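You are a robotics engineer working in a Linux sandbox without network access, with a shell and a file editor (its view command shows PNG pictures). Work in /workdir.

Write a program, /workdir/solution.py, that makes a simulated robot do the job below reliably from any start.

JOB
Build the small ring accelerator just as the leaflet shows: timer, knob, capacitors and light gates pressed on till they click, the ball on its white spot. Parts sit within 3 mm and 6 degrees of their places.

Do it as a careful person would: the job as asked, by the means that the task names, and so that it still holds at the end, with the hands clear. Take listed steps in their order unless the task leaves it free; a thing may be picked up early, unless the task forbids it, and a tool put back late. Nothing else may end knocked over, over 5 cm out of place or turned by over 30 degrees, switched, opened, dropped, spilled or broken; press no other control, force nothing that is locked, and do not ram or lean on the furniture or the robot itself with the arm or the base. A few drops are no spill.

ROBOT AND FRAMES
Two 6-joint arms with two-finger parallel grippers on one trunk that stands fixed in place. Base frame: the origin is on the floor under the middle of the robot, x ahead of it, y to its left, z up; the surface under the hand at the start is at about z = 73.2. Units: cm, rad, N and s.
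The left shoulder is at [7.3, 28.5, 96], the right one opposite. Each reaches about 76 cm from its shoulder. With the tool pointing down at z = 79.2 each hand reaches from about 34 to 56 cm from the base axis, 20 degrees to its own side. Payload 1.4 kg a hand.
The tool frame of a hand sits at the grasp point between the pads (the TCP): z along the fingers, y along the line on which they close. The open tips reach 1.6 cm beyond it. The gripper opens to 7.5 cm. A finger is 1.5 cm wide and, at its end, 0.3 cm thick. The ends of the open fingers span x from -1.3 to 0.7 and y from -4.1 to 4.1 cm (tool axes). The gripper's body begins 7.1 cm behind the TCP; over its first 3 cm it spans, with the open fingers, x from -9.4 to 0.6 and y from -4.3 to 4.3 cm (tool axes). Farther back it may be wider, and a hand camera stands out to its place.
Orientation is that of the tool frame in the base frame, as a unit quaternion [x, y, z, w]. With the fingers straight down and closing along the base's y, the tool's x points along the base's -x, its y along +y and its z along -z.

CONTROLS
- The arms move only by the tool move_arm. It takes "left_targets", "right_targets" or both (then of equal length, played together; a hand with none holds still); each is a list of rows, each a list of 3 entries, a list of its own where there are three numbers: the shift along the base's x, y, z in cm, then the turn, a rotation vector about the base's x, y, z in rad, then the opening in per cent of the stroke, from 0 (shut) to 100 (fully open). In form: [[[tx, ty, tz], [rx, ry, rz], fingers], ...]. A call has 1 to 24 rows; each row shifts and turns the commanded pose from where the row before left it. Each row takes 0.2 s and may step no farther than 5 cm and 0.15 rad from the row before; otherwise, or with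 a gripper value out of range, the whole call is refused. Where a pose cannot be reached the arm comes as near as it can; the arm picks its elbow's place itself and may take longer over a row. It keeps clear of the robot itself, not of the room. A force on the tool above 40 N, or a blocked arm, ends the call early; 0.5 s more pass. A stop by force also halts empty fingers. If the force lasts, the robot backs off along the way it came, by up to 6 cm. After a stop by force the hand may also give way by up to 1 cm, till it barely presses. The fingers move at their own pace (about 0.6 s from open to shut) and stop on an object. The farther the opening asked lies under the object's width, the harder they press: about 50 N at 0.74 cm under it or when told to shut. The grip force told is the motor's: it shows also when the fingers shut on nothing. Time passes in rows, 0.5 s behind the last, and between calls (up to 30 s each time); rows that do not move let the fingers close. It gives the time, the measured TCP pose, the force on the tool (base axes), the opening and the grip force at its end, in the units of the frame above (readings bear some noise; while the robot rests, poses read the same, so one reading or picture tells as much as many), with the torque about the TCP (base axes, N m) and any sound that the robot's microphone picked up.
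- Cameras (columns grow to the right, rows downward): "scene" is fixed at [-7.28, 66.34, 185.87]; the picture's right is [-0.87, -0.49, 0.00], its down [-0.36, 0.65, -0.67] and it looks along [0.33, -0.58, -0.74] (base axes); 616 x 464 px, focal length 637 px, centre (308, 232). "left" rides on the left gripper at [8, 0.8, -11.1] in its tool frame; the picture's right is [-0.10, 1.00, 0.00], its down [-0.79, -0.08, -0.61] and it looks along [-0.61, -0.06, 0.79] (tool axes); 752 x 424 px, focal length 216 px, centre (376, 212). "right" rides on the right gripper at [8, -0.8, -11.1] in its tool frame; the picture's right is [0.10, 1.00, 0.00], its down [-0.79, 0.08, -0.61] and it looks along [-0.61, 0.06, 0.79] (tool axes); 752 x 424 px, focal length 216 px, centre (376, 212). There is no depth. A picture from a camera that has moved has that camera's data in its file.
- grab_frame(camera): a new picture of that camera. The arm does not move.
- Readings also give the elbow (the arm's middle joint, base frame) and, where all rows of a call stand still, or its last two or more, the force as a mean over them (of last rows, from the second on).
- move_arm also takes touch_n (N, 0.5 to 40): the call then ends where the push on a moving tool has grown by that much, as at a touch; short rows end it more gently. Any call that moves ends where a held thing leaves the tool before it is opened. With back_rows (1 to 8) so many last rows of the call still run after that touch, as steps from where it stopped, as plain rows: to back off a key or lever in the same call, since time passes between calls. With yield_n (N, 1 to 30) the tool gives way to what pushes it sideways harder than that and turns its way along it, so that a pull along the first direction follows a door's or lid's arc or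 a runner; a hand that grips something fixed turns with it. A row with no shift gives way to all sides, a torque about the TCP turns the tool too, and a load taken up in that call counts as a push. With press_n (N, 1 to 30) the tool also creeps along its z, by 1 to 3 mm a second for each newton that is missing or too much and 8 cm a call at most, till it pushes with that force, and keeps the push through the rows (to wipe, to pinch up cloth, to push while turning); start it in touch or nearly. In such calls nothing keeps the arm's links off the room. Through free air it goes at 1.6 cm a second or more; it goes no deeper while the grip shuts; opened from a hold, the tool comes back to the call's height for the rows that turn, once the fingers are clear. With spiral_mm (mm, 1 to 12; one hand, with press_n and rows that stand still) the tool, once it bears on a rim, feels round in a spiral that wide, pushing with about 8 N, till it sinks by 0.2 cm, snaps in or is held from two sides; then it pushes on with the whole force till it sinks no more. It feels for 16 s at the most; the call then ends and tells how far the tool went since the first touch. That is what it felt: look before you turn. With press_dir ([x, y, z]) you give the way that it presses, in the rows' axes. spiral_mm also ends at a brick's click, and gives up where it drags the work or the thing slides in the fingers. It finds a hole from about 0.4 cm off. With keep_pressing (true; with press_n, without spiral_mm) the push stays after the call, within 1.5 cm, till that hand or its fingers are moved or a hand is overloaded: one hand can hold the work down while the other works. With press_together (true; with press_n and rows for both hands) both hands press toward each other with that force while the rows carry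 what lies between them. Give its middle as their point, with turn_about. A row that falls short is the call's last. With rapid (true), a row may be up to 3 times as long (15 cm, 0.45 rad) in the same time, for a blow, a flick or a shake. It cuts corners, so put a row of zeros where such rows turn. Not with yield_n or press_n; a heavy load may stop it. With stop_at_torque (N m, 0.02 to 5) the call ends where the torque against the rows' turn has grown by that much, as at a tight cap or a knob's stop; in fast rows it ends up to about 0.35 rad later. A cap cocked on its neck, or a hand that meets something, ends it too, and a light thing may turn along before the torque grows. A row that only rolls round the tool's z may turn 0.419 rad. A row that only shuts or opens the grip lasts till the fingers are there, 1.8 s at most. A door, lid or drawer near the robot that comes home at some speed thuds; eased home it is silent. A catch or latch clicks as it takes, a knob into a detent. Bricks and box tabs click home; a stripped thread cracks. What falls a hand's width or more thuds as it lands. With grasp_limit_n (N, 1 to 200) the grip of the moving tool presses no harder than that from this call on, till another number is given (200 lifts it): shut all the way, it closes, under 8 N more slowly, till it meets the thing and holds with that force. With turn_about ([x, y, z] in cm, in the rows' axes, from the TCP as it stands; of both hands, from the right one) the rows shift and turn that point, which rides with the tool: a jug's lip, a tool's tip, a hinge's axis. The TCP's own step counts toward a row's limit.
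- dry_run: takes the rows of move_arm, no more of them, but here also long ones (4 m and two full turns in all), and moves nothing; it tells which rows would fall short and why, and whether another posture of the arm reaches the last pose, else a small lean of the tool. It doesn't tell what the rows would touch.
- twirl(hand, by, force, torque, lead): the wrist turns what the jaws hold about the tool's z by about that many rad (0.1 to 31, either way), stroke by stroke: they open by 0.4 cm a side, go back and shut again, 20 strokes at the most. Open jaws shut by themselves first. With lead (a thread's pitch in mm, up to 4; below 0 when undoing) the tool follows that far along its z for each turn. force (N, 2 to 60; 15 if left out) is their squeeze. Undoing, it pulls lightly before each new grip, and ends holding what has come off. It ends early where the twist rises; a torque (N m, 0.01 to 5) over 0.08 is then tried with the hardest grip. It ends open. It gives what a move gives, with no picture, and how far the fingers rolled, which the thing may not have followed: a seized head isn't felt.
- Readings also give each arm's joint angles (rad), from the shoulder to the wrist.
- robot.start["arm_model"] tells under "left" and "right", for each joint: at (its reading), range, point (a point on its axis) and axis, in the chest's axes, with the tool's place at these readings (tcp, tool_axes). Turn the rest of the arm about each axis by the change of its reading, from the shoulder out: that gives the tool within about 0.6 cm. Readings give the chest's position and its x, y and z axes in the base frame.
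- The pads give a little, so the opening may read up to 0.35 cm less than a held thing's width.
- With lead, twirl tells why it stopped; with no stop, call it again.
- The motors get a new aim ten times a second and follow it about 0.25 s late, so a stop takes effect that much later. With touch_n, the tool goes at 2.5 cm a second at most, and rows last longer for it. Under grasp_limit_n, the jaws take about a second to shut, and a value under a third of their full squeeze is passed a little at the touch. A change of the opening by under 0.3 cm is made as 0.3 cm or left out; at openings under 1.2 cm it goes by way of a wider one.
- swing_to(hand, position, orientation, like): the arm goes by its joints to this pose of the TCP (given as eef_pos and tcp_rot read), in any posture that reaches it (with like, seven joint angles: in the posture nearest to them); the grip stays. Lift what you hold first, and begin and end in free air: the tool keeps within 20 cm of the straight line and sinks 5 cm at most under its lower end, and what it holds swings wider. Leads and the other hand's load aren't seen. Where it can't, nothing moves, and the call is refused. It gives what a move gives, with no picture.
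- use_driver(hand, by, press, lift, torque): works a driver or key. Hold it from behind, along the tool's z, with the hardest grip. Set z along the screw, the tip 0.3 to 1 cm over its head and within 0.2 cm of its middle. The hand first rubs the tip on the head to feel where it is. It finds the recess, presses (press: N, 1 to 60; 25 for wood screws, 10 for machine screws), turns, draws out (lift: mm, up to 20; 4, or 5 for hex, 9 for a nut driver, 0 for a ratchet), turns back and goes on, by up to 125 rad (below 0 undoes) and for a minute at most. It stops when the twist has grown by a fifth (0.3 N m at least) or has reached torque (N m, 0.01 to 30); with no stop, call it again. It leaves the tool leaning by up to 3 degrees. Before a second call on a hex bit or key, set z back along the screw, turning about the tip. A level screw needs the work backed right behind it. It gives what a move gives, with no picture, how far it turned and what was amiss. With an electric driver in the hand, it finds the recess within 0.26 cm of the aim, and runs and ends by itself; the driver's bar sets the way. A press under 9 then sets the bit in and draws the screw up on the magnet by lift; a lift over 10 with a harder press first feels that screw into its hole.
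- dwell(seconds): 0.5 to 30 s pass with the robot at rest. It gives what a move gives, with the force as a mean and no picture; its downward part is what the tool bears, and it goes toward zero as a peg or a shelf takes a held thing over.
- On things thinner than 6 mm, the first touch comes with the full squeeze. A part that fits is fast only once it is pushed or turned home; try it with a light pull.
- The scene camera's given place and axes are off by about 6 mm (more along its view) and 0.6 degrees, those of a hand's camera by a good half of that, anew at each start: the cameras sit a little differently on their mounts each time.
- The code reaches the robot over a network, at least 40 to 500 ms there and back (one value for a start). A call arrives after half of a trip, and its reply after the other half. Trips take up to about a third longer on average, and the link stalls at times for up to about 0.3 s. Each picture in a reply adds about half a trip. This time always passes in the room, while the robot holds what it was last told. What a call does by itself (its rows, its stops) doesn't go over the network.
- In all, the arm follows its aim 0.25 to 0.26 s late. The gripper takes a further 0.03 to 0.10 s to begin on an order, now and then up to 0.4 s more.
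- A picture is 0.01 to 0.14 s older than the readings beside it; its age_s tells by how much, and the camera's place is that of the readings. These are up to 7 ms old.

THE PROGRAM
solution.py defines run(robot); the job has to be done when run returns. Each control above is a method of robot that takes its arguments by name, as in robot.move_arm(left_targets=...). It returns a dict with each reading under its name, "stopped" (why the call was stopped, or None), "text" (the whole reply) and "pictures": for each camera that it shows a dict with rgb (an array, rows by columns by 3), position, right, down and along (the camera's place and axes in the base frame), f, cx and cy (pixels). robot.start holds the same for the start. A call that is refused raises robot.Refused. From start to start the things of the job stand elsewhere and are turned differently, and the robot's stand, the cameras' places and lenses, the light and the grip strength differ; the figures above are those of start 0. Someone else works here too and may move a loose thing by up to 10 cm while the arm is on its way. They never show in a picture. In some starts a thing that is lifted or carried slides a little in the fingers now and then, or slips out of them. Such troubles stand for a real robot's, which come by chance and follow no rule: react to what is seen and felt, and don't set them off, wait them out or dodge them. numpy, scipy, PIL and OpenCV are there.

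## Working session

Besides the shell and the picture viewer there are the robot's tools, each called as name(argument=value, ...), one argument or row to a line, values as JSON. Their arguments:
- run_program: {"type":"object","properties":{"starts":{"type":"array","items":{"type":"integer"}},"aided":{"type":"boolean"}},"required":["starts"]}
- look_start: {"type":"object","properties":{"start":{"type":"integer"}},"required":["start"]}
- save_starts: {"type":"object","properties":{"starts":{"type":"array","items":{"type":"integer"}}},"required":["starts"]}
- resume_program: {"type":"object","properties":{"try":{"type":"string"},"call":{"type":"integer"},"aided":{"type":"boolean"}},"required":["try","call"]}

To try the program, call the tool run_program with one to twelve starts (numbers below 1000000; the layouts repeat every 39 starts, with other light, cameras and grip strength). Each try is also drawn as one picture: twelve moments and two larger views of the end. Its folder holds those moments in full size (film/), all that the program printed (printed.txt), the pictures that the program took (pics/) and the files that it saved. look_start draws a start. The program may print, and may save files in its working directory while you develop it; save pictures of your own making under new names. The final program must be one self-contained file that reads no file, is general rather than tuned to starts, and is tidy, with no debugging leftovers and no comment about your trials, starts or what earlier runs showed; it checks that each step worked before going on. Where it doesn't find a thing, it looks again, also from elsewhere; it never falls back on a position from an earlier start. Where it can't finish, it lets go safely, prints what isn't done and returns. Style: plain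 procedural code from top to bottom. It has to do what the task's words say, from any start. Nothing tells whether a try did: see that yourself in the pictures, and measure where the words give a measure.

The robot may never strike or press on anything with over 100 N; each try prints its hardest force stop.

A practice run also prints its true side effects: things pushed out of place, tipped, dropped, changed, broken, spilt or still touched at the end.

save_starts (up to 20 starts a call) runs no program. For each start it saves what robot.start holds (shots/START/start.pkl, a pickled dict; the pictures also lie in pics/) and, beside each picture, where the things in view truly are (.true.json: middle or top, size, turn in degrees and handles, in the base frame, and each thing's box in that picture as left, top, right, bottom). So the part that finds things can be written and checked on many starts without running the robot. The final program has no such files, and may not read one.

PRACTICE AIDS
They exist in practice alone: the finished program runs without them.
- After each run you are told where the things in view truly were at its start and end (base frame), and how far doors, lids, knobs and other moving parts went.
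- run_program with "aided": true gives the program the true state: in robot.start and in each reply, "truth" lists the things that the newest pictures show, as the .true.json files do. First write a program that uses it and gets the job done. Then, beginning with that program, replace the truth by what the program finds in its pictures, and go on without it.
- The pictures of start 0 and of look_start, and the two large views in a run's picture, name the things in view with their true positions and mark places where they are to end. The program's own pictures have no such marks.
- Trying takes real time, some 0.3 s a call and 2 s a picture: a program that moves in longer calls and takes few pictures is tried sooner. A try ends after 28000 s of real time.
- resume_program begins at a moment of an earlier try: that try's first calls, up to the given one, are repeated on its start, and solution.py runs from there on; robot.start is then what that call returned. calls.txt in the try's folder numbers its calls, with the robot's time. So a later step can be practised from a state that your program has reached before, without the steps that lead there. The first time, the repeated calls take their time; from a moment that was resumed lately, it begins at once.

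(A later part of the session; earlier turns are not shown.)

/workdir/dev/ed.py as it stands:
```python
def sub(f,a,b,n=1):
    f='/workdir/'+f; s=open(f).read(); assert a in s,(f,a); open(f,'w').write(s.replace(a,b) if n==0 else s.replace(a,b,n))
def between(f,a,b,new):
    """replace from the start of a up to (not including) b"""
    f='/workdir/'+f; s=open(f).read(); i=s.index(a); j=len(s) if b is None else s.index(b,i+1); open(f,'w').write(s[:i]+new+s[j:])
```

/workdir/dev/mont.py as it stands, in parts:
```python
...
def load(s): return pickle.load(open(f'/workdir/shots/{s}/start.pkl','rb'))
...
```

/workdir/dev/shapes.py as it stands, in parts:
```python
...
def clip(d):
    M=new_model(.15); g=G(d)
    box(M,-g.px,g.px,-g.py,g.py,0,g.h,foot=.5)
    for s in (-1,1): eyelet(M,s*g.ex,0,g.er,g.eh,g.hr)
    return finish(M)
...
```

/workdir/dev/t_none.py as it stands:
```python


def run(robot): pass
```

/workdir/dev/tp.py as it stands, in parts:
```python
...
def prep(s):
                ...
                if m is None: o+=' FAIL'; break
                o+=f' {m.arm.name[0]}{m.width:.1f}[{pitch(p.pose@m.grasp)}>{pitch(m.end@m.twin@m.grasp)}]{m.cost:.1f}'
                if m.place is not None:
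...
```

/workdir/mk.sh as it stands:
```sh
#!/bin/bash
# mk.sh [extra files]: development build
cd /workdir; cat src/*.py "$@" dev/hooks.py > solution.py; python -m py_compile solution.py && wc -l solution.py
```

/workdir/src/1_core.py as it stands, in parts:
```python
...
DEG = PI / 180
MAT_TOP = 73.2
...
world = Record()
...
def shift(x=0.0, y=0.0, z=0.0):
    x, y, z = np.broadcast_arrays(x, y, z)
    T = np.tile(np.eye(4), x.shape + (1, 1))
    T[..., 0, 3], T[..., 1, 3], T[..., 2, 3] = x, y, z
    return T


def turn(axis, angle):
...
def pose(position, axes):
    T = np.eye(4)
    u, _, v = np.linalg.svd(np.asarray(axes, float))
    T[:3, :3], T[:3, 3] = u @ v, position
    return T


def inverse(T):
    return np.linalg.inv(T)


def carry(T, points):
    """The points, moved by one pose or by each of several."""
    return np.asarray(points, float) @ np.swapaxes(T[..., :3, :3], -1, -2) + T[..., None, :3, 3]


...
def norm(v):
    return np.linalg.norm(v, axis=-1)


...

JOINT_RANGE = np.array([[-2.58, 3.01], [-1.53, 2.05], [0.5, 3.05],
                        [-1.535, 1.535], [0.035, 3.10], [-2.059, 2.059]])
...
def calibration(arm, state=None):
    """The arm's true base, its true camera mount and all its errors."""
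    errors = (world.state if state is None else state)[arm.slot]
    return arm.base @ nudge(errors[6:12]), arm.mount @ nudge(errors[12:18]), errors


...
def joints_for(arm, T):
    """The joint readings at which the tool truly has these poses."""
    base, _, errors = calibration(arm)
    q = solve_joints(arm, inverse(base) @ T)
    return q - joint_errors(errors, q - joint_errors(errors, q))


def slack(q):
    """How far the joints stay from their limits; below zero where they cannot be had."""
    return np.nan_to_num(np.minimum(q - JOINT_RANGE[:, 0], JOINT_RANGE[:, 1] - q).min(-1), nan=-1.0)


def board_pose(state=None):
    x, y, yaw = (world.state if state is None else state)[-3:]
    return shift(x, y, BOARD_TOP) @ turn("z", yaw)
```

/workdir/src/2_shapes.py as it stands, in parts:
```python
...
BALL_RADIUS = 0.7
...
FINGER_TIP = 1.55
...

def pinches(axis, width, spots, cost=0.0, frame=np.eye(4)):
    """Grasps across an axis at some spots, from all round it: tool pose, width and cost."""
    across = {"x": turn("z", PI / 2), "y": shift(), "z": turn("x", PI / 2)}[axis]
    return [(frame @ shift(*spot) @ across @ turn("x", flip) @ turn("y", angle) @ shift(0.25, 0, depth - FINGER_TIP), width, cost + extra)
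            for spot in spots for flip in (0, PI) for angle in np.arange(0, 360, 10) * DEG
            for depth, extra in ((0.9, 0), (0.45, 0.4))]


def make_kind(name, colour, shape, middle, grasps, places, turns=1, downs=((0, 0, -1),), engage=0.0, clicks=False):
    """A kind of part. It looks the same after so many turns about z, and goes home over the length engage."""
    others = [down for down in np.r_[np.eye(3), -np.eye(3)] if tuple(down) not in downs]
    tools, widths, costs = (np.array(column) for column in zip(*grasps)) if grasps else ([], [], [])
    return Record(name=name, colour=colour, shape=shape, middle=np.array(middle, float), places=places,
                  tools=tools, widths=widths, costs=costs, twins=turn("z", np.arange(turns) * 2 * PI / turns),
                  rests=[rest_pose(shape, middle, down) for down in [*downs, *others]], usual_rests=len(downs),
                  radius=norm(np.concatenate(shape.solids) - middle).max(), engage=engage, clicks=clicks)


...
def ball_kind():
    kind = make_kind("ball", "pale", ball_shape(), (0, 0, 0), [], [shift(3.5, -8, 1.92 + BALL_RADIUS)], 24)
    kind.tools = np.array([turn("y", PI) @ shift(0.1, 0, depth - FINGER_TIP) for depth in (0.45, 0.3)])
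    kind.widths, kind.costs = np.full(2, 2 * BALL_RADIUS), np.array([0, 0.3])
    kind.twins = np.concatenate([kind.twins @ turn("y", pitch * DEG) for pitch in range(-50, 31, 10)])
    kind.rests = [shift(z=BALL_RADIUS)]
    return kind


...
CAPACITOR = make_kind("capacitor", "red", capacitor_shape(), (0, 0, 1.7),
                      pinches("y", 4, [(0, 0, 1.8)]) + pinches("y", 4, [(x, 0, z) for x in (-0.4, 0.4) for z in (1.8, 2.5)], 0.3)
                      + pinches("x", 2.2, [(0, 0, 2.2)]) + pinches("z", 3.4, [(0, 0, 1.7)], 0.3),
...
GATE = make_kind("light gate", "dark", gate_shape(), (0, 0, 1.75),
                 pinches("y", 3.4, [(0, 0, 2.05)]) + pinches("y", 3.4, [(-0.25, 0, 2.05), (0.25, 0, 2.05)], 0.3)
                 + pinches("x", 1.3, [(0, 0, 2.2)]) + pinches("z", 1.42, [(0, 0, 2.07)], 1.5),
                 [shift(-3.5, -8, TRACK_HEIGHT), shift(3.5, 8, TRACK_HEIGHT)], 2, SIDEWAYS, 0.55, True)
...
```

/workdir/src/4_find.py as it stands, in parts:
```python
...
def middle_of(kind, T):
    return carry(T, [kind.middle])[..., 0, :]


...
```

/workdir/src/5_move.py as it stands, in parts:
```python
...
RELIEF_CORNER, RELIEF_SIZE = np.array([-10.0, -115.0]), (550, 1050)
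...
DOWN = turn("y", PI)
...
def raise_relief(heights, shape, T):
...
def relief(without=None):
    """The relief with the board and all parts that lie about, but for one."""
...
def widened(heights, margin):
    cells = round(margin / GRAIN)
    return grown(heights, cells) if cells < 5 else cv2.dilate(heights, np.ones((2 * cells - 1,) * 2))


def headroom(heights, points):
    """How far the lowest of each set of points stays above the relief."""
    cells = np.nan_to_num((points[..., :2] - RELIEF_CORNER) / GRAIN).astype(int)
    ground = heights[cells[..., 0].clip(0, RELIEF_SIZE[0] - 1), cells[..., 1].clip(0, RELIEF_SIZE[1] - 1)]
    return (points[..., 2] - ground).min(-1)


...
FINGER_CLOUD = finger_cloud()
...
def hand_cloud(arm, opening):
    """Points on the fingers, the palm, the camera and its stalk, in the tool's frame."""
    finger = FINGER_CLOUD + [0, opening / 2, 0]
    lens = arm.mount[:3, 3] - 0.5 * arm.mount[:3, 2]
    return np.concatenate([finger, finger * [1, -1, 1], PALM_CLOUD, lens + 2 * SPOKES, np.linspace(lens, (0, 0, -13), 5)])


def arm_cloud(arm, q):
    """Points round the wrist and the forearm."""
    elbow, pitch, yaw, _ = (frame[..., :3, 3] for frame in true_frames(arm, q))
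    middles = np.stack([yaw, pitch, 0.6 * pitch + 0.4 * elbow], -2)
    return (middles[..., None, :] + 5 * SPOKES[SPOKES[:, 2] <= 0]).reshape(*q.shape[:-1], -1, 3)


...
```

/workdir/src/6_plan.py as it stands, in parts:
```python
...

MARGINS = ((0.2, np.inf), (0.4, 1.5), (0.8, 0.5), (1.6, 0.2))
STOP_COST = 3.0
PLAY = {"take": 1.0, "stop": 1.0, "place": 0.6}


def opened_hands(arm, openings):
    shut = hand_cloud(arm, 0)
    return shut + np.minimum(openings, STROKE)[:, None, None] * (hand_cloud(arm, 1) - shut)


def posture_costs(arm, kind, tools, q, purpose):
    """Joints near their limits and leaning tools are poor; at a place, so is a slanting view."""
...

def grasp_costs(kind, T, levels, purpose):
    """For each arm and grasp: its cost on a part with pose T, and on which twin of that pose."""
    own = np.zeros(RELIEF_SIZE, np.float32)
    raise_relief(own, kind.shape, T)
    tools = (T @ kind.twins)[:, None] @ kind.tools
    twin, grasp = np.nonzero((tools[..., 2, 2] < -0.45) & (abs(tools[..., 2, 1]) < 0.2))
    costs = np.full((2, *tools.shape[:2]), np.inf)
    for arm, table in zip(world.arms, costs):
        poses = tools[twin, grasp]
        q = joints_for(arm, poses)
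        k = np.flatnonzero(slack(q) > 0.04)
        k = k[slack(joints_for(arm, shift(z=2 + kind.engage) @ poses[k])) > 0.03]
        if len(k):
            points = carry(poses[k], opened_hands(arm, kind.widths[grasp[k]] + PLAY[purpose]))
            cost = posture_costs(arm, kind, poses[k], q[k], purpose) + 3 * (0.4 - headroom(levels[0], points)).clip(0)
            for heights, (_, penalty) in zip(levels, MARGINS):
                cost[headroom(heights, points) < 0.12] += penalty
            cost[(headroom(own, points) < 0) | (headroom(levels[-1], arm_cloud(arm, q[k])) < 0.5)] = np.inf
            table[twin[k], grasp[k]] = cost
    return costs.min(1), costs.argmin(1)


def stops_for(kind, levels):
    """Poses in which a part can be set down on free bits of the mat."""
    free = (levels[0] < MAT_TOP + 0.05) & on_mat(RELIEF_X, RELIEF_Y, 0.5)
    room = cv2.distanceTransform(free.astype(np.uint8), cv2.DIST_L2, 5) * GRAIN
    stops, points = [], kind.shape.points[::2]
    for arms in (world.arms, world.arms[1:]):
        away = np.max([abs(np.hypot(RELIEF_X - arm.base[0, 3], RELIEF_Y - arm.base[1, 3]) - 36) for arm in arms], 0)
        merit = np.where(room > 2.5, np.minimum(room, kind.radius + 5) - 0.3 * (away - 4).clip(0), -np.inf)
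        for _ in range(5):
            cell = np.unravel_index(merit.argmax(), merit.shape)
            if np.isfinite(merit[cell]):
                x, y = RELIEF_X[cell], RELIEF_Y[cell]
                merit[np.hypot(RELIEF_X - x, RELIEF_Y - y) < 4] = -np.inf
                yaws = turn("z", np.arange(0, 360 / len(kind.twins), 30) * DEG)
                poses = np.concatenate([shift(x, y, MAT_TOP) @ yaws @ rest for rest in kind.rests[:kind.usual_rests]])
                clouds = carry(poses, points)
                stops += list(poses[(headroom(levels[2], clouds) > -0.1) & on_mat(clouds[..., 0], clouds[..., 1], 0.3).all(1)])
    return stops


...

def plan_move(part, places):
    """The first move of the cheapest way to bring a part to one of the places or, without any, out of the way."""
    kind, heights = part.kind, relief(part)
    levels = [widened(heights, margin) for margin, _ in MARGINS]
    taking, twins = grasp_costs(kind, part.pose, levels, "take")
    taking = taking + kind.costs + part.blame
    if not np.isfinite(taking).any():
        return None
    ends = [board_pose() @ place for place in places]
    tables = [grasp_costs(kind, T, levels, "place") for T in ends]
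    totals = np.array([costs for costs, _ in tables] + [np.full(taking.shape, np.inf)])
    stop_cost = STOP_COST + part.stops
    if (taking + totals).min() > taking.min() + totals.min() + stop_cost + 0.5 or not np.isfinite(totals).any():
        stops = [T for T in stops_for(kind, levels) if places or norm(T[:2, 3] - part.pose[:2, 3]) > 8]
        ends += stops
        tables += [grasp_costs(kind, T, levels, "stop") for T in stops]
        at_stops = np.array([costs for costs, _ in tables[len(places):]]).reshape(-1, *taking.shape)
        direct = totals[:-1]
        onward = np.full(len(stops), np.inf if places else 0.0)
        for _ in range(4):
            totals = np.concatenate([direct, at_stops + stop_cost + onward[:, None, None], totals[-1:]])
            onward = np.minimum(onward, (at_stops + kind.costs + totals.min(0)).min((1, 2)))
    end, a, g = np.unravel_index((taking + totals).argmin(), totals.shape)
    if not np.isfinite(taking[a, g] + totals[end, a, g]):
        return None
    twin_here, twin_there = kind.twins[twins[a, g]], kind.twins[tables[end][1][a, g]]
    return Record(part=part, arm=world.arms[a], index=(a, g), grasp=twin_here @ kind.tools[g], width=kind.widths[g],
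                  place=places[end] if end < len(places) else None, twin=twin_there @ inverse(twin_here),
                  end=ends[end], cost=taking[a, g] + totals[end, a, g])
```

```bash
cd /workdir/dev && cat > e1.py <<'E'
from ed import *
f='src/2_shapes.py'
between(f,'def pinches(','def make_kind','''def pinches(axis, width, spots, cost=0.0, frame=np.eye(4), step=10):
    """Grasps across an axis at some spots, from all round it: tool pose, width and cost."""
    across = {"x": turn("z", PI / 2), "y": shift(), "z": turn("x", PI / 2)}[axis]
    return [(frame @ shift(*spot) @ across @ turn("x", flip) @ turn("y", angle) @ shift(x, 0, depth - FINGER_TIP), width, cost + extra)
            for spot in spots for flip in (0, PI) for angle in np.arange(0, 360, step) * DEG
            for x, depth, extra in ((0.25, 0.9, 0), (0.15, 0.5, 0.3), (-0.15, 0.4, 0.6))]


''')
sub(f,'engage=0.0, clicks=False):','engage=0.0, clicks=False, drop=0.0):')
sub(f,'engage=engage, clicks=clicks)','engage=engage, clicks=clicks, drop=drop)')
sub(f,'[shift(3.5, -8, 1.92 + BALL_RADIUS)], 24)','[shift(3.5, -8, 1.92 + BALL_RADIUS)], 24, drop=0.6)')
sub(f,'''    kind.tools = np.array([turn("y", PI) @ shift(0.1, 0, depth - FINGER_TIP) for depth in (0.45, 0.3)])
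    kind.widths, kind.costs = np.full(2, 2 * BALL_RADIUS), np.array([0, 0.3])
''','''    kind.tools = np.array([turn("y", PI) @ shift(x, 0, depth - FINGER_TIP) for x, depth in ((0.05, 0.38), (-0.25, 0.3))])
    kind.widths, kind.costs = np.full(2, 2 * BALL_RADIUS), np.array([0, 1.5])
''')
sub(f,'''pinches("y", 4, [(0, 0, 1.8)]) + pinches("y", 4, [(x, 0, z) for x in (-0.4, 0.4) for z in (1.8, 2.5)], 0.3)''',
'''pinches("y", 4, [(0, 0, 1.8)]) + pinches("y", 4, [(x, 0, z) for x in (-0.5, 0.5) for z in (1.8, 2.6)], 0.3, step=5)''')
sub(f,'''pinches("y", 3.4, [(0, 0, 2.05)]) + pinches("y", 3.4, [(-0.25, 0, 2.05), (0.25, 0, 2.05)], 0.3)
                 + pinches("x", 1.3, [(0, 0, 2.2)]) + pinches("z", 1.42, [(0, 0, 2.07)], 1.5),''',
'''pinches("y", 3.4, [(0, 0, 2.05)]) + pinches("y", 3.4, [(x, 0, 2.15) for x in (-0.45, -0.2, 0.2, 0.45)], 0.4, step=5)
                 + pinches("x", 1.3, [(0, 0, 2.2)]) + pinches("z", 2.78, [(x, y, 1.39) for x in (-0.3, 0.3) for y in (-1.21, 1.21)], 2),''')
f='src/6_plan.py'
sub(f,'''PLAY = {"take": 1.0, "stop": 1.0, "place": 0.6}
''','''PLAY = {"take": 1.0, "fetch": 2.2, "stop": 1.0, "place": 0.6}
# To fetch a far part the jaws may meet it askew; it turns to lie flat between them.
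SKEWS = [(shift(z=1) @ turn("z", roll * DEG) @ turn("x", lean * DEG) @ shift(z=-1), 1 + np.hypot(roll, lean) / 8)
         for roll in (-24, -12, 0, 12, 24) for lean in (-24, -12, 0, 12, 24) if 0 < np.hypot(roll, lean) < 30]
''')
sub(f,'def grasp_costs(kind, T, levels, purpose):','def grasp_costs(kind, T, levels, purpose, skew=np.eye(4)):')
sub(f,'''@ kind.tools
    twin, grasp = np.nonzero((tools[..., 2, 2] < -0.45) & (abs(tools[..., 2, 1]) < 0.2))''','''@ (kind.tools @ skew)
    twin, grasp = np.nonzero((tools[..., 2, 2] < -0.45) & (abs(tools[..., 2, 1]) < 0.3))''')
between(f,'def plan_move',None,'''def plan_move(part, places):
    """The first move of the cheapest way to bring a part to one of the places or, without any, out of the way."""
    kind, heights = part.kind, relief(part)
    levels = [widened(heights, margin) for margin, _ in MARGINS]
    ways = [(*grasp_costs(kind, part.pose, levels, "take"), np.eye(4), 0.0)]
    if (ways[0][0] + kind.costs + part.blame).min() > 3:
        ways += [(*grasp_costs(kind, part.pose, levels, "fetch", skew), skew, cost) for skew, cost in SKEWS]
    offers = np.array([costs + extra for costs, _, _, extra in ways])
    taking = offers.min(0) + kind.costs + part.blame
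    if not np.isfinite(taking).any():
        return None
    ends = [board_pose() @ shift(z=kind.drop) @ place for place in places]
    tables = [grasp_costs(kind, T, levels, "place") for T in ends]
    totals = np.array([costs for costs, _ in tables] + [np.full(taking.shape, np.inf)])
    stop_cost = STOP_COST + part.stops
    if (taking + totals).min() > taking.min() + totals.min() + stop_cost + 0.5 or not np.isfinite(totals).any():
        stops = [T for T in stops_for(kind, levels) if places or norm(T[:2, 3] - part.pose[:2, 3]) > 8]
        ends += stops
        tables += [grasp_costs(kind, T, levels, "stop") for T in stops]
        at_stops = np.array([costs for costs, _ in tables[len(places):]]).reshape(-1, *taking.shape)
        direct = totals[:-1]
        onward = np.full(len(stops), np.inf if places else 0.0)
        for _ in range(4):
            totals = np.concatenate([direct, at_stops + stop_cost + onward[:, None, None], totals[-1:]])
            onward = np.minimum(onward, (at_stops + kind.costs + totals.min(0)).min((1, 2)))
    end, a, g = np.unravel_index((taking + totals).argmin(), totals.shape)
    if not np.isfinite(taking[a, g] + totals[end, a, g]):
        return None
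    _, twins, skew, askew = ways[offers[:, a, g].argmin()]
    twin_here, twin_there = kind.twins[twins[a, g]], kind.twins[tables[end][1][a, g]]
    return Record(part=part, arm=world.arms[a], index=(a, g), grasp=twin_here @ kind.tools[g], skew=skew,
                  width=kind.widths[g], play=PLAY["fetch" if askew else "take"], twin=twin_there @ inverse(twin_here),
                  place=places[end] if end < len(places) else None, end=ends[end], cost=taking[a, g] + totals[end, a, g])
''')
sub('dev/tp.py',"{m.width:.1f}[","{m.width:.1f}{\"*\" if m.play>2 else \"\"}[")
E
python e1.py; cd ..; ./mk.sh dev/t_none.py && cd dev && (python tp.py 0 5 8 15 > /tmp/a.txt 2>&1 & python tp.py 16 7 19 >/tmp/b.txt 2>&1; wait; cat /tmp/a.txt /tmp/b.txt | grep -v coil)
```

```text
1547 solution.py
== 0
   timer (41,-67) r4.0[0>0]0.9
   citor (32,-76) r4.0[49>-40]4.9 r2.2[0>0]0.6 | (17,-84) r4.0[48>-40]5.4 r2.2[0>0]0.6
   knob (57,-64) r1.9[40>40]5.3 r1.9[0>0]1.1
   curve (32,-5) r3.2[0>0]0.8 | (24,-2) r3.2[0>0]1.1 | (39,-6) r3.2[-10>-10]0.6 | (54,-6) l3.2[38>40]4.5 r3.2[0>0]0.8
    clip (34,8) r1.2[0>0]1.2 | (24,15) r1.4[-20>-20]2.2 | (53,6) r1.4[-31>-30]3.8 | (49,13) r1.2[-39>-40]3.4 | (38,18) r1.2[31>30]4.0 | (58,18) l1.2[0>0]4.0 r1.2[-10>-10]1.0
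    gate (24,-50) r3.4[-20>-20]10.4 l3.4[-35>55]6.4 r3.4[0>0]1.1 | (48,-62) r3.4[10>10]9.2 l3.4[-35>55]6.4 r3.4[0>0]1.1
   ball (46,-81) r1.4[50>0]3.2
   t 110
== 5
   timer (56,-46) r4.0[0>0]0.9
   citor (49,-57) r4.0[10>10]7.9 r4.0[-40>50]5.4 r2.2[0>0]0.6 | (42,-68) r4.0[13>15]8.0 r4.0[-40>50]5.4 r2.2[0>0]0.6
   knob (63,-52) r1.9[40>40]5.1 r1.9[0>0]1.1
   curve (41,8) l3.2[0>0]0.8 | (29,13) r3.2[2>0]1.1 | (54,14) l3.2[10>10]3.8 r3.2[0>0]0.8 | (69,14) l3.2*[49>50]9.3 r3.2[0>0]0.8
    clip (50,4) l1.2[-20>-20]2.1 | (42,23) l1.2[21>20]2.6 | (35,28) l1.2[1>0]4.0 r1.2[-10>-10]1.0 | (53,25) l1.2[0>0]4.0 r1.2[-10>-10]1.0 | (60,22) l1.2[20>20]4.6 r1.4[0>0]1.5 | (48,31) l1.2[2>0]4.7 r1.4[0>0]1.7
    gate (66,-59) r3.4[50>-40]5.6 r3.4[0>0]1.1
   ball (60,-56) r1.4[30>0]3.5
   t 73
== 8
   timer (33,-36) r4.0[-11>-10]1.3
   citor (38,-45) r4.0[-39>50]4.4 l2.2[0>0]0.6 | (51,-7) r4.0[45>-45]5.3 r2.2[0>0]0.7
   knob (29,-44) r1.9[0>0]1.2
   curve (21,29) l3.2*[0>0]3.9 | (31,30) l3.2[0>0]1.1 | (38,38) l3.2[20>20]3.2 | (48,43) l3.2[-3>0]4.4 r3.2[10>10]1.4
    clip (50,4) l1.2[-10>-10]1.1 | (46,21) l1.2[11>10]1.7 | (26,44) l1.4[0>0]4.1 r1.2[-10>-10]1.1 | (31,45) l1.2[1>0]4.6 r1.2[-10>-10]1.6 | (35,54) l1.2[-29>-30]4.7
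    gate (51,-49) r3.4[2>0]9.2 r3.4[-40>50]6.5 r3.4[0>0]1.2 | (56,-38) r3.4[45>45]10.7 r3.4[-40>50]6.5 r3.4[0>0]1.2
   ball (25,-47) r1.4[0>-10]1.9
   t 94
== 15
   timer (65,-53) r6.4[47>50]5.9 r4.0[0>0]1.1
   citor (60,-43) r4.0[20>20]7.9 r4.0[-40>50]5.4 r2.2[0>0]0.6 | (50,-67) r4.0[45>-45]4.7 r2.2[0>0]0.6
   knob (52,-42) r1.9[0>0]1.1
   curve (35,7) r3.2[-1>0]0.9 | (56,14) l3.2[20>20]4.0 r3.2[-10>-10]0.6 | (47,31) l3.2[0>0]3.8 r3.2[0>0]0.8 | (67,22) l3.2*[49>50]8.5 r3.2[0>0]1.1
    clip (45,4) r1.4[1>0]1.3 | (57,3) r1.2[-30>-30]3.1 | (37,19) l1.2[21>20]2.6 | (43,20) l1.2[19>20]2.8 | (30,28) l1.2[2>0]4.7 r1.4[0>0]1.7 | (59,24) l1.4[20>20]5.9 r1.2[20>20]2.8
    gate (51,-52) r3.4[50>-40]5.6 r3.4[0>0]1.1 | (70,-65) FAIL
   ball (46,-45) r1.4[0>0]1.9
   t 59
== 16
   timer (53,-15) r4.0[10>10]2.7
   citor (46,-26) r4.0[45>-45]4.7 l2.2[0>0]0.6 | (64,-36) r4.0[34>35]8.5 r4.0[-40>50]5.6 l2.2[-10>-10]0.8
   knob (28,-21) r1.9[-10>-10]1.2
   curve (30,31) l3.2[-9>-10]0.7 | (40,40) l3.2[0>0]1.1 | (48,38) l3.2[10>10]1.4 | (59,43) l3.2[20>20]6.3 r3.2[20>20]2.9
    clip (40,25) l1.2[-10>-10]1.0 | (52,26) l1.2[-10>-10]1.0 | (32,42) l1.2[-10>-10]1.5 | (51,55) l1.4[0>0]1.5 | (44,59) l1.4[19>20]3.4 | (67,55) l1.4[50>50]7.6 l1.2[30>30]4.0
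    gate (60,-25) r3.4[25>25]9.9 r3.4[-35>55]6.8 r3.4[0>0]1.4 | (62,-16) r3.4[30>30]10.0 r3.4[-40>50]6.8 l3.4[-5>-5]1.4
   ball (52,-28) r1.4[0>10]2.8
   t 97
== 7
   timer (39,-69) r4.0[0>0]0.9
   citor (57,-44) r4.0[22>20]8.1 r4.0[50>-40]5.5 r2.2[0>0]0.6 | (28,-68) r4.0[47>-45]4.7 r2.2[0>0]0.6
   knob (46,-46) r1.9[0>0]1.1
   curve (28,6) r3.2[-1>0]1.1 | (36,8) r3.2[0>0]1.0 | (45,5) l3.2[10>10]1.3 | (58,2) r3.2[30>30]4.4
    clip (47,17) l1.2[11>10]1.7 | (28,23) l1.2[-9>-10]2.0 | (51,17) l1.2[1>0]4.1 r1.2[-10>-10]1.1 | (51,23) l1.2[2>0]4.1 r1.2[-10>-10]1.1 | (62,20) l1.2[27>30]4.6 r1.4[0>0]1.4 | (46,29) l1.2[0>0]4.6 r1.4[0>0]1.6
    gate (55,-60) r3.4[50>-40]5.6 r3.4[0>0]1.1 | (62,-61) r2.8[37>40]12.0 l3.4[-35>55]6.5 r3.4[0>0]1.1
   ball (38,-61) r1.4[0>0]2.0
   t 86
== 19
   timer (58,-60) r6.4[37>40]5.5 r4.0[0>0]0.9
   citor (51,-55) r4.0[-10>-10]7.7 r4.0[-40>50]5.4 r2.2[0>0]0.6 | (23,-80) r3.4[20>20]9.3 r4.0[-40>50]5.4 r2.2[0>0]0.6
   knob (58,-68) r1.9[40>40]5.1 r1.9[0>0]1.1
   curve (39,-4) r3.2[-10>-10]0.6 | (23,1) r3.2[-1>0]1.6 | (56,5) l3.2[28>30]4.1 r3.2[-10>-10]0.6 | (50,24) l3.2[-1>0]3.8 r3.2[0>0]0.8
    clip (52,-8) r1.2[10>10]1.7 | (32,6) r1.2[-10>-10]1.0 | (43,7) r1.2[-10>-10]1.0 | (31,12) r1.4[0>0]1.5 | (19,14) l1.4[-40>-40]6.8 r1.2[-10>-10]1.5 | (28,20) r1.4[-10>-10]1.8
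    gate (52,-44) r3.4[5>5]9.1 r3.4[-35>55]6.4 r3.4[0>0]1.1 | (61,-80) FAIL
   ball (32,-64) r1.4[0>0]1.9
   t 100
```

```bash
cd /workdir/dev && cat > t2.py <<'E'
from tp import *
for s in (15,19,7,5):
    prep(s); arm=world.arms[1]; base=calibration(arm)[0]
    for p in world.parts:
        if p.kind is GATE and p.pose is not None:
            m=middle_of(GATE,p.pose); d=m[:2]-base[:2,3]; h=np.arctan2(d[1],d[0])
            print(s,m,norm(d).round(1),'y axis vs radial',np.degrees(np.arctan2(p.pose[1,1],p.pose[0,1])-h).round()%180,'base',base[:3,3])
prep(15); arm=world.arms[1]; base=calibration(arm)[0]
JOINT_RANGE[2,0]=0.25
for roll in (0,30,60,90,115):
  for pitch in (45,50,55,60,65,70):
    r=np.arange(55,85,.1); T=shift(base[0,3]+r,base[1,3],73.4)@turn('y',-pitch*DEG)@DOWN@turn('z',roll*DEG)@shift(z=-1.55)
    q=joints_for(arm,T); ok=slack(q)>0; k=np.flatnonzero(ok)
    if len(k):
        k=k[-1]; k2=np.flatnonzero(ok&(q[:,2]>.54))[-1]; pts=carry(T[k],hand_cloud(arm,4.4 if roll==0 else 0)); n=2*len(FINGER_CLOUD)
        print(roll,pitch,r[k].round(1),r[k2].round(1),q[k2],'finger',(pts[:n,2].min()-73).round(2),'rest',(pts[n:,2].min()-73).round(2))
import json
st=pickle.load(open('/workdir/shots/4/start.pkl','rb'));print([j['range'] for j in st['arm_model']['right']['joints']] if 'joints' in st['arm_model']['right'] else st['arm_model']['right'])
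far=[]
for s in range(20):
    seen={}
    for f in glob.glob(f'/workdir/shots/{s}/**/*.true.json',recursive=True):
        d=json.load(open(f))
        for t in (d if isinstance(d,list) else d.get('things',[])): seen[tuple(t.get('centre',t.get('top')))]=t['name']
    for c,n in seen.items():
        r=min(np.hypot(c[0]-6,c[1]-y) for y in (30,-30))
        if r>66: far.append((s,n,round(r,1)))
print(far)
E
python t2.py
```

```text
15 [ 49.34 -52.3   73.83] 48.4 y axis vs radial 138.0 base [  6.43 -29.94  96.03]
15 [ 68.81 -66.4   73.61] 72.3 y axis vs radial 179.0 base [  6.43 -29.94  96.03]
19 [ 50.03 -43.43  73.81] 46.6 y axis vs radial 86.0 base [  5.47 -29.9   95.94]
19 [ 59.24 -78.79  73.68] 72.7 y axis vs radial 93.0 base [  5.47 -29.9   95.94]
7 [ 53.68 -58.62  73.84] 56.4 y axis vs radial 73.0 base [  5.23 -29.82  96.08]
7 [ 62.39 -59.2   73.62] 64.3 y axis vs radial 177.0 base [  5.23 -29.82  96.08]
5 [ 64.41 -57.98  73.87] 64.9 y axis vs radial 91.0 base [  5.86 -30.08  95.71]
0 45 68.5 68.0 [-0.    1.45  0.54  0.38  1.59  0.02] finger -0.02 rest 1.83
0 50 70.3 69.7 [-0.    1.47  0.55  0.26  1.59  0.02] finger -0.06 rest 0.53
0 55 71.8 71.3 [-0.    1.51  0.54  0.15  1.59  0.02] finger -0.09 rest -0.77
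0 60 73.2 72.6 [-0.    1.53  0.55  0.02  1.59  0.02] finger -0.12 rest -2.06
0 65 74.3 73.7 [-0.    1.57  0.56 -0.1   1.59  0.02] finger -0.14 rest -3.34
0 70 75.2 74.6 [-0.    1.61  0.55 -0.23  1.59  0.02] finger -0.16 rest -4.65
30 45 68.9 68.3 [-0.04  1.45  0.56  0.37  1.56  0.52] finger -0.07 rest 2.48
30 50 70.6 70.0 [-0.04  1.48  0.55  0.25  1.56  0.52] finger -0.11 rest 1.21
30 55 72.1 71.5 [-0.04  1.51  0.55  0.13  1.56  0.53] finger -0.15 rest -0.08
30 60 73.4 72.8 [-0.04  1.55  0.55  0.01  1.55  0.53] finger -0.18 rest -1.36
30 65 74.4 73.8 [-0.04  1.58  0.56 -0.12  1.55  0.53] finger -0.21 rest -2.63
30 70 75.2 74.6 [-0.04  1.61  0.56 -0.24  1.55  0.54] finger -0.23 rest -3.87
60 45 69.9 69.3 [-0.07  1.47  0.56  0.34  1.54  1.02] finger 0.0 rest 2.32
60 50 71.4 70.9 [-0.07  1.51  0.54  0.23  1.54  1.03] finger -0.03 rest 1.55
60 55 72.8 72.2 [-0.07  1.54  0.55  0.11  1.53  1.03] finger -0.06 rest 0.77
60 60 73.9 73.3 [-0.07  1.57  0.56 -0.02  1.53  1.04] finger -0.08 rest -0.01
60 65 74.8 74.2 [-0.07  1.61  0.55 -0.14  1.53  1.04] finger -0.11 rest -0.79
60 70 75.4 74.8 [-0.07  1.65  0.55 -0.26  1.53  1.05] finger -0.13 rest -1.56
90 45 71.3 70.7 [-0.08  1.5   0.56  0.31  1.53  1.54] finger 0.19 rest 2.2
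90 50 72.6 72.1 [-0.08  1.54  0.54  0.2   1.53  1.55] finger 0.17 rest 1.42
90 55 73.7 73.2 [-0.08  1.58  0.54  0.08  1.52  1.55] finger 0.15 rest 0.63
90 60 74.6 74.0 [-0.08  1.61  0.56 -0.06  1.52  1.56] finger 0.14 rest -0.16
90 65 75.2 74.6 [-0.08  1.65  0.56 -0.18  1.52  1.56] finger 0.13 rest -0.94
90 70 75.5 75.0 [-0.08  1.7   0.54 -0.3   1.52  1.57] finger 0.12 rest -1.72
115 45 72.5 71.9 [-0.07  1.53  0.56  0.29  1.54  1.98] finger -0.01 rest -0.39
115 50 73.7 73.1 [-0.07  1.57  0.55  0.17  1.53  1.99] finger -0.04 rest -1.39
115 55 74.6 74.0 [-0.07  1.6   0.55  0.04  1.53  1.99] finger -0.08 rest -2.37
115 60 75.2 74.6 [-0.07  1.64  0.56 -0.09  1.53  2.  ] finger -0.4 rest -3.34
115 65 75.6 75.0 [-0.07  1.68  0.56 -0.21  1.52  2.  ] finger -1.22 rest -4.27
115 70 75.7 75.1 [-0.07  1.73  0.55 -0.34  1.52  2.01] finger -2.02 rest -5.17
{'at': [-0.71785, 0.07557, 0.0, 1.73189, 1.32854, 1.58162, -0.7182], 'range': [[-2.58309, 3.01942], [-1.53589, 2.05949], [0.0, 0.0], [0.03491, 3.05433], [-1.53589, 1.53589], [0.03491, 3.10669], [-2.05949, 2.05949]], 'point': [[6.0, -30.0, -4.09], [7.51, -31.31, 0.0], [7.51, -31.31, 0.0], [9.01, -32.62, 26.32], [28.01, -49.21, 26.42], [31.01, -51.84, 19.04], [28.03, -49.29, 15.49]], 'axis': [[0.0, 0.0, 1.0], [0.6577, 0.7533, 0.0], [0.0, 0.0, 0.0], [0.6577, 0.7533, 0.0], [0.6577, 0.7533, 0.0], [-0.7533, 0.6577, -0.0056], [-0.0029, -0.0118, -0.9999]], 'slides': [False, False, False, False, False, False, False], 'tcp': [23.59, -49.44, 2.4], 'tool_axes': [[-1.0, -0.0003, 0.0029], [-0.0003, 0.9999, -0.0118], [-0.0029, -0.0118, -0.9999]]}
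[(1, 'lock clip', np.float64(67.3)), (5, 'light gate', np.float64(71.4)), (15, 'light gate', np.float64(71.6)), (16, 'lock clip', np.float64(66.8)), (19, 'light gate', np.float64(71.1))]
```

```bash
cd /workdir/dev && cat > e1.py <<'E'
from ed import *
f='src/6_plan.py'
between(f,'def grasp_costs(','def stops_for','''def viable_grasps(kind, T, purpose, skew=np.eye(4)):
    """The twins and grasps that come from above and clear both the part itself and its ground."""
    own = np.full(RELIEF_SIZE, MAT_TOP - 0.4, np.float32)
    raise_relief(own, kind.shape, T)
    tools = (T @ kind.twins)[:, None] @ (kind.tools @ skew)
    twin, grasp = np.nonzero((tools[..., 2, 2] < -0.45) & (abs(tools[..., 2, 1]) < 0.3))
    free = headroom(own, carry(tools[twin, grasp], opened_hands(world.arms[0], kind.widths[grasp] + PLAY[purpose]))) > 0
    return twin[free], grasp[free]


def grasp_costs(kind, T, levels, purpose, skew=np.eye(4), viable=None):
    """For each arm and grasp: its cost on a part with pose T, and on which twin of that pose."""
    twin, grasp = viable or viable_grasps(kind, T, purpose, skew)
    tools = (T @ kind.twins)[twin] @ kind.tools[grasp] @ skew
    costs = np.full((2, len(kind.twins), len(kind.tools)), np.inf)
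    for arm, table in zip(world.arms, costs):
        q, raised = joints_for(arm, np.array([tools, shift(z=2 + kind.engage) @ tools]))
        k = np.flatnonzero((slack(q) > 0.04) & (slack(raised) > 0.03))
        if len(k):
            points = carry(tools[k], opened_hands(arm, kind.widths[grasp[k]] + PLAY[purpose]))
            rooms = headroom(levels, points)
            cost = posture_costs(arm, kind, tools[k], q[k], purpose) + 3 * (0.4 - rooms[0]).clip(0)
            cost += np.where(rooms < 0.12, MARGINS[:, 1:], 0).sum(0)
            table[twin[k], grasp[k]] = np.where(headroom(levels[-1], arm_cloud(arm, q[k])) > 0.5, cost, np.inf)
    return costs.min(1), costs.argmin(1)


''')
sub(f,'MARGINS = ((0.2, np.inf), (0.4, 1.5), (0.8, 0.5), (1.6, 0.2))','MARGINS = np.array([(0.2, np.inf), (0.4, 1.5), (0.8, 0.5), (1.6, 0.2)])')
sub(f,'levels = [widened(heights, margin) for margin, _ in MARGINS]','levels = np.array([widened(heights, margin) for margin in MARGINS[:, 0]])')
sub(f,'def stops_for(kind, levels):','def stops_for(kind, rest, levels):')
sub(f,'''                yaws = turn("z", np.arange(0, 360 / len(kind.twins), 30) * DEG)
                poses = np.concatenate([shift(x, y, MAT_TOP) @ yaws @ rest for rest in kind.rests[:kind.usual_rests]])
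''','''                poses = shift(x, y, MAT_TOP) @ turn("z", np.arange(0, 360 / len(kind.twins), 30) * DEG) @ rest
''')
sub(f,'''        stops = [T for T in stops_for(kind, levels) if places or norm(T[:2, 3] - part.pose[:2, 3]) > 8]
        ends += stops
        tables += [grasp_costs(kind, T, levels, "stop") for T in stops]
''','''        for rest in kind.rests[:kind.usual_rests]:
            viable = viable_grasps(kind, shift(30, 0, MAT_TOP) @ rest, "stop")
            stops = [T for T in stops_for(kind, rest, levels) if places or norm(T[:2, 3] - part.pose[:2, 3]) > 8]
            tables += [grasp_costs(kind, T, levels, "stop", viable=viable) for T in stops]
            ends += stops
''')
sub(f,'np.full(len(stops), np.inf if','np.full(len(at_stops), np.inf if')
sub('src/5_move.py','ground = heights[cells[..., 0]','ground = heights[..., cells[..., 0]')
sub('src/1_core.py','[0.5, 3.05]','[0.36, 3.05]')
E
python e1.py; cd ..; ./mk.sh dev/t_none.py && cd dev && python -m cProfile -s cumtime tp.py 8 | head -40 | cut -c1-200
```

```text
1553 solution.py
== 8
   timer (33,-36) r4.0[-11>-10]1.3
   citor (38,-45) r4.0[-39>50]4.4 l2.2[0>0]0.6 | (51,-7) r4.0[45>-45]5.3 r2.2[0>0]0.7
   knob (29,-44) r1.9[0>0]1.2
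    coil (19,-37) r3.2*[-29>-30]8.5 r4.6[-10>-10]0.5
    coil (53,-28) r4.6[-20>-20]1.0
   curve (21,29) l3.2*[0>0]3.9 | (31,30) l3.2[0>0]1.1 | (38,38) l3.2[20>20]3.2 | (48,43) l3.2[-3>0]4.4 r3.2[10>10]1.4
    clip (50,4) l1.2[-10>-10]1.1 | (46,21) l1.2[11>10]1.7 | (26,44) l1.4[0>0]3.6 | (31,45) l1.2[1>0]4.1 r1.2[-10>-10]1.1 | (35,54) l1.2[31>30]4.5
    gate (51,-49) r3.4[2>0]9.0 l3.4[50>-40]6.3 l3.4[0>0]0.8 | (56,-38) r3.4[45>45]10.7 r3.4[-40>50]6.5 r3.4[0>0]1.2
   ball (25,-47) r1.4[0>0]2.0
   t 45
         4077291 function calls (4062388 primitive calls) in 46.661 seconds

   Ordered by: cumulative time

   ncalls  tottime  percall  cumtime  percall filename:lineno(function)
    379/1    0.003    0.000   46.662   46.662 {built-in method builtins.exec}
        1    0.006    0.006   46.662   46.662 tp.py:1(<module>)
       27    0.072    0.003   44.999    1.667 solution.py:1466(plan_move)
     1547    0.705    0.000   42.251    0.027 solution.py:1426(grasp_costs)
     5096   13.313    0.003   28.329    0.006 solution.py:1147(headroom)
    66966   12.074    0.000   12.074    0.000 {method 'reduce' of 'numpy.ufunc' objects}
    32622    0.033    0.000   11.921    0.000 {method 'min' of 'numpy.ndarray' objects}
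    32800    0.019    0.000   11.890    0.000 _methods.py:45(_amin)
    14385    3.866    0.000    3.902    0.000 solution.py:58(carry)
     3094    0.224    0.000    3.441    0.001 solution.py:178(joints_for)
     2366    0.729    0.000    2.837    0.001 solution.py:1182(arm_cloud)
    13650    1.356    0.000    2.713    0.000 _type_check_impl.py:373(nan_to_num)
     2391    0.191    0.000    2.041    0.001 solution.py:164(true_frames)
     2510    1.705    0.001    1.996    0.001 solution.py:1401(opened_hands)
      144    0.036    0.000    1.648    0.011 solution.py:1416(viable_grasps)
     8579    0.988    0.000    1.575    0.000 solution.py:156(joint_errors)
       22    1.321    0.060    1.556    0.071 solution.py:1443(stops_for)
     3119    1.221    0.000    1.497    0.000 solution.py:130(solve_joints)
       56    0.003    0.000    1.239    0.022 __init__.py:1(<module>)
     2393    0.481    0.000    1.238    0.001 solution.py:120(link_frames)
    471/1    0.002    0.000    1.213    1.213 <frozen importlib._bootstrap>:1349(_find_and_load)
    470/1    0.002    0.000    1.213    1.213 <frozen importlib._bootstrap>:1304(_find_and_load_unlocked)
    450/1    0.001    0.000    1.213    1.213 <frozen importlib._bootstrap>:911(_load_unlocked)
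    365/1    0.001    0.000    1.213    1.213 <frozen importlib._bootstrap_external>:1017(exec_module)
```

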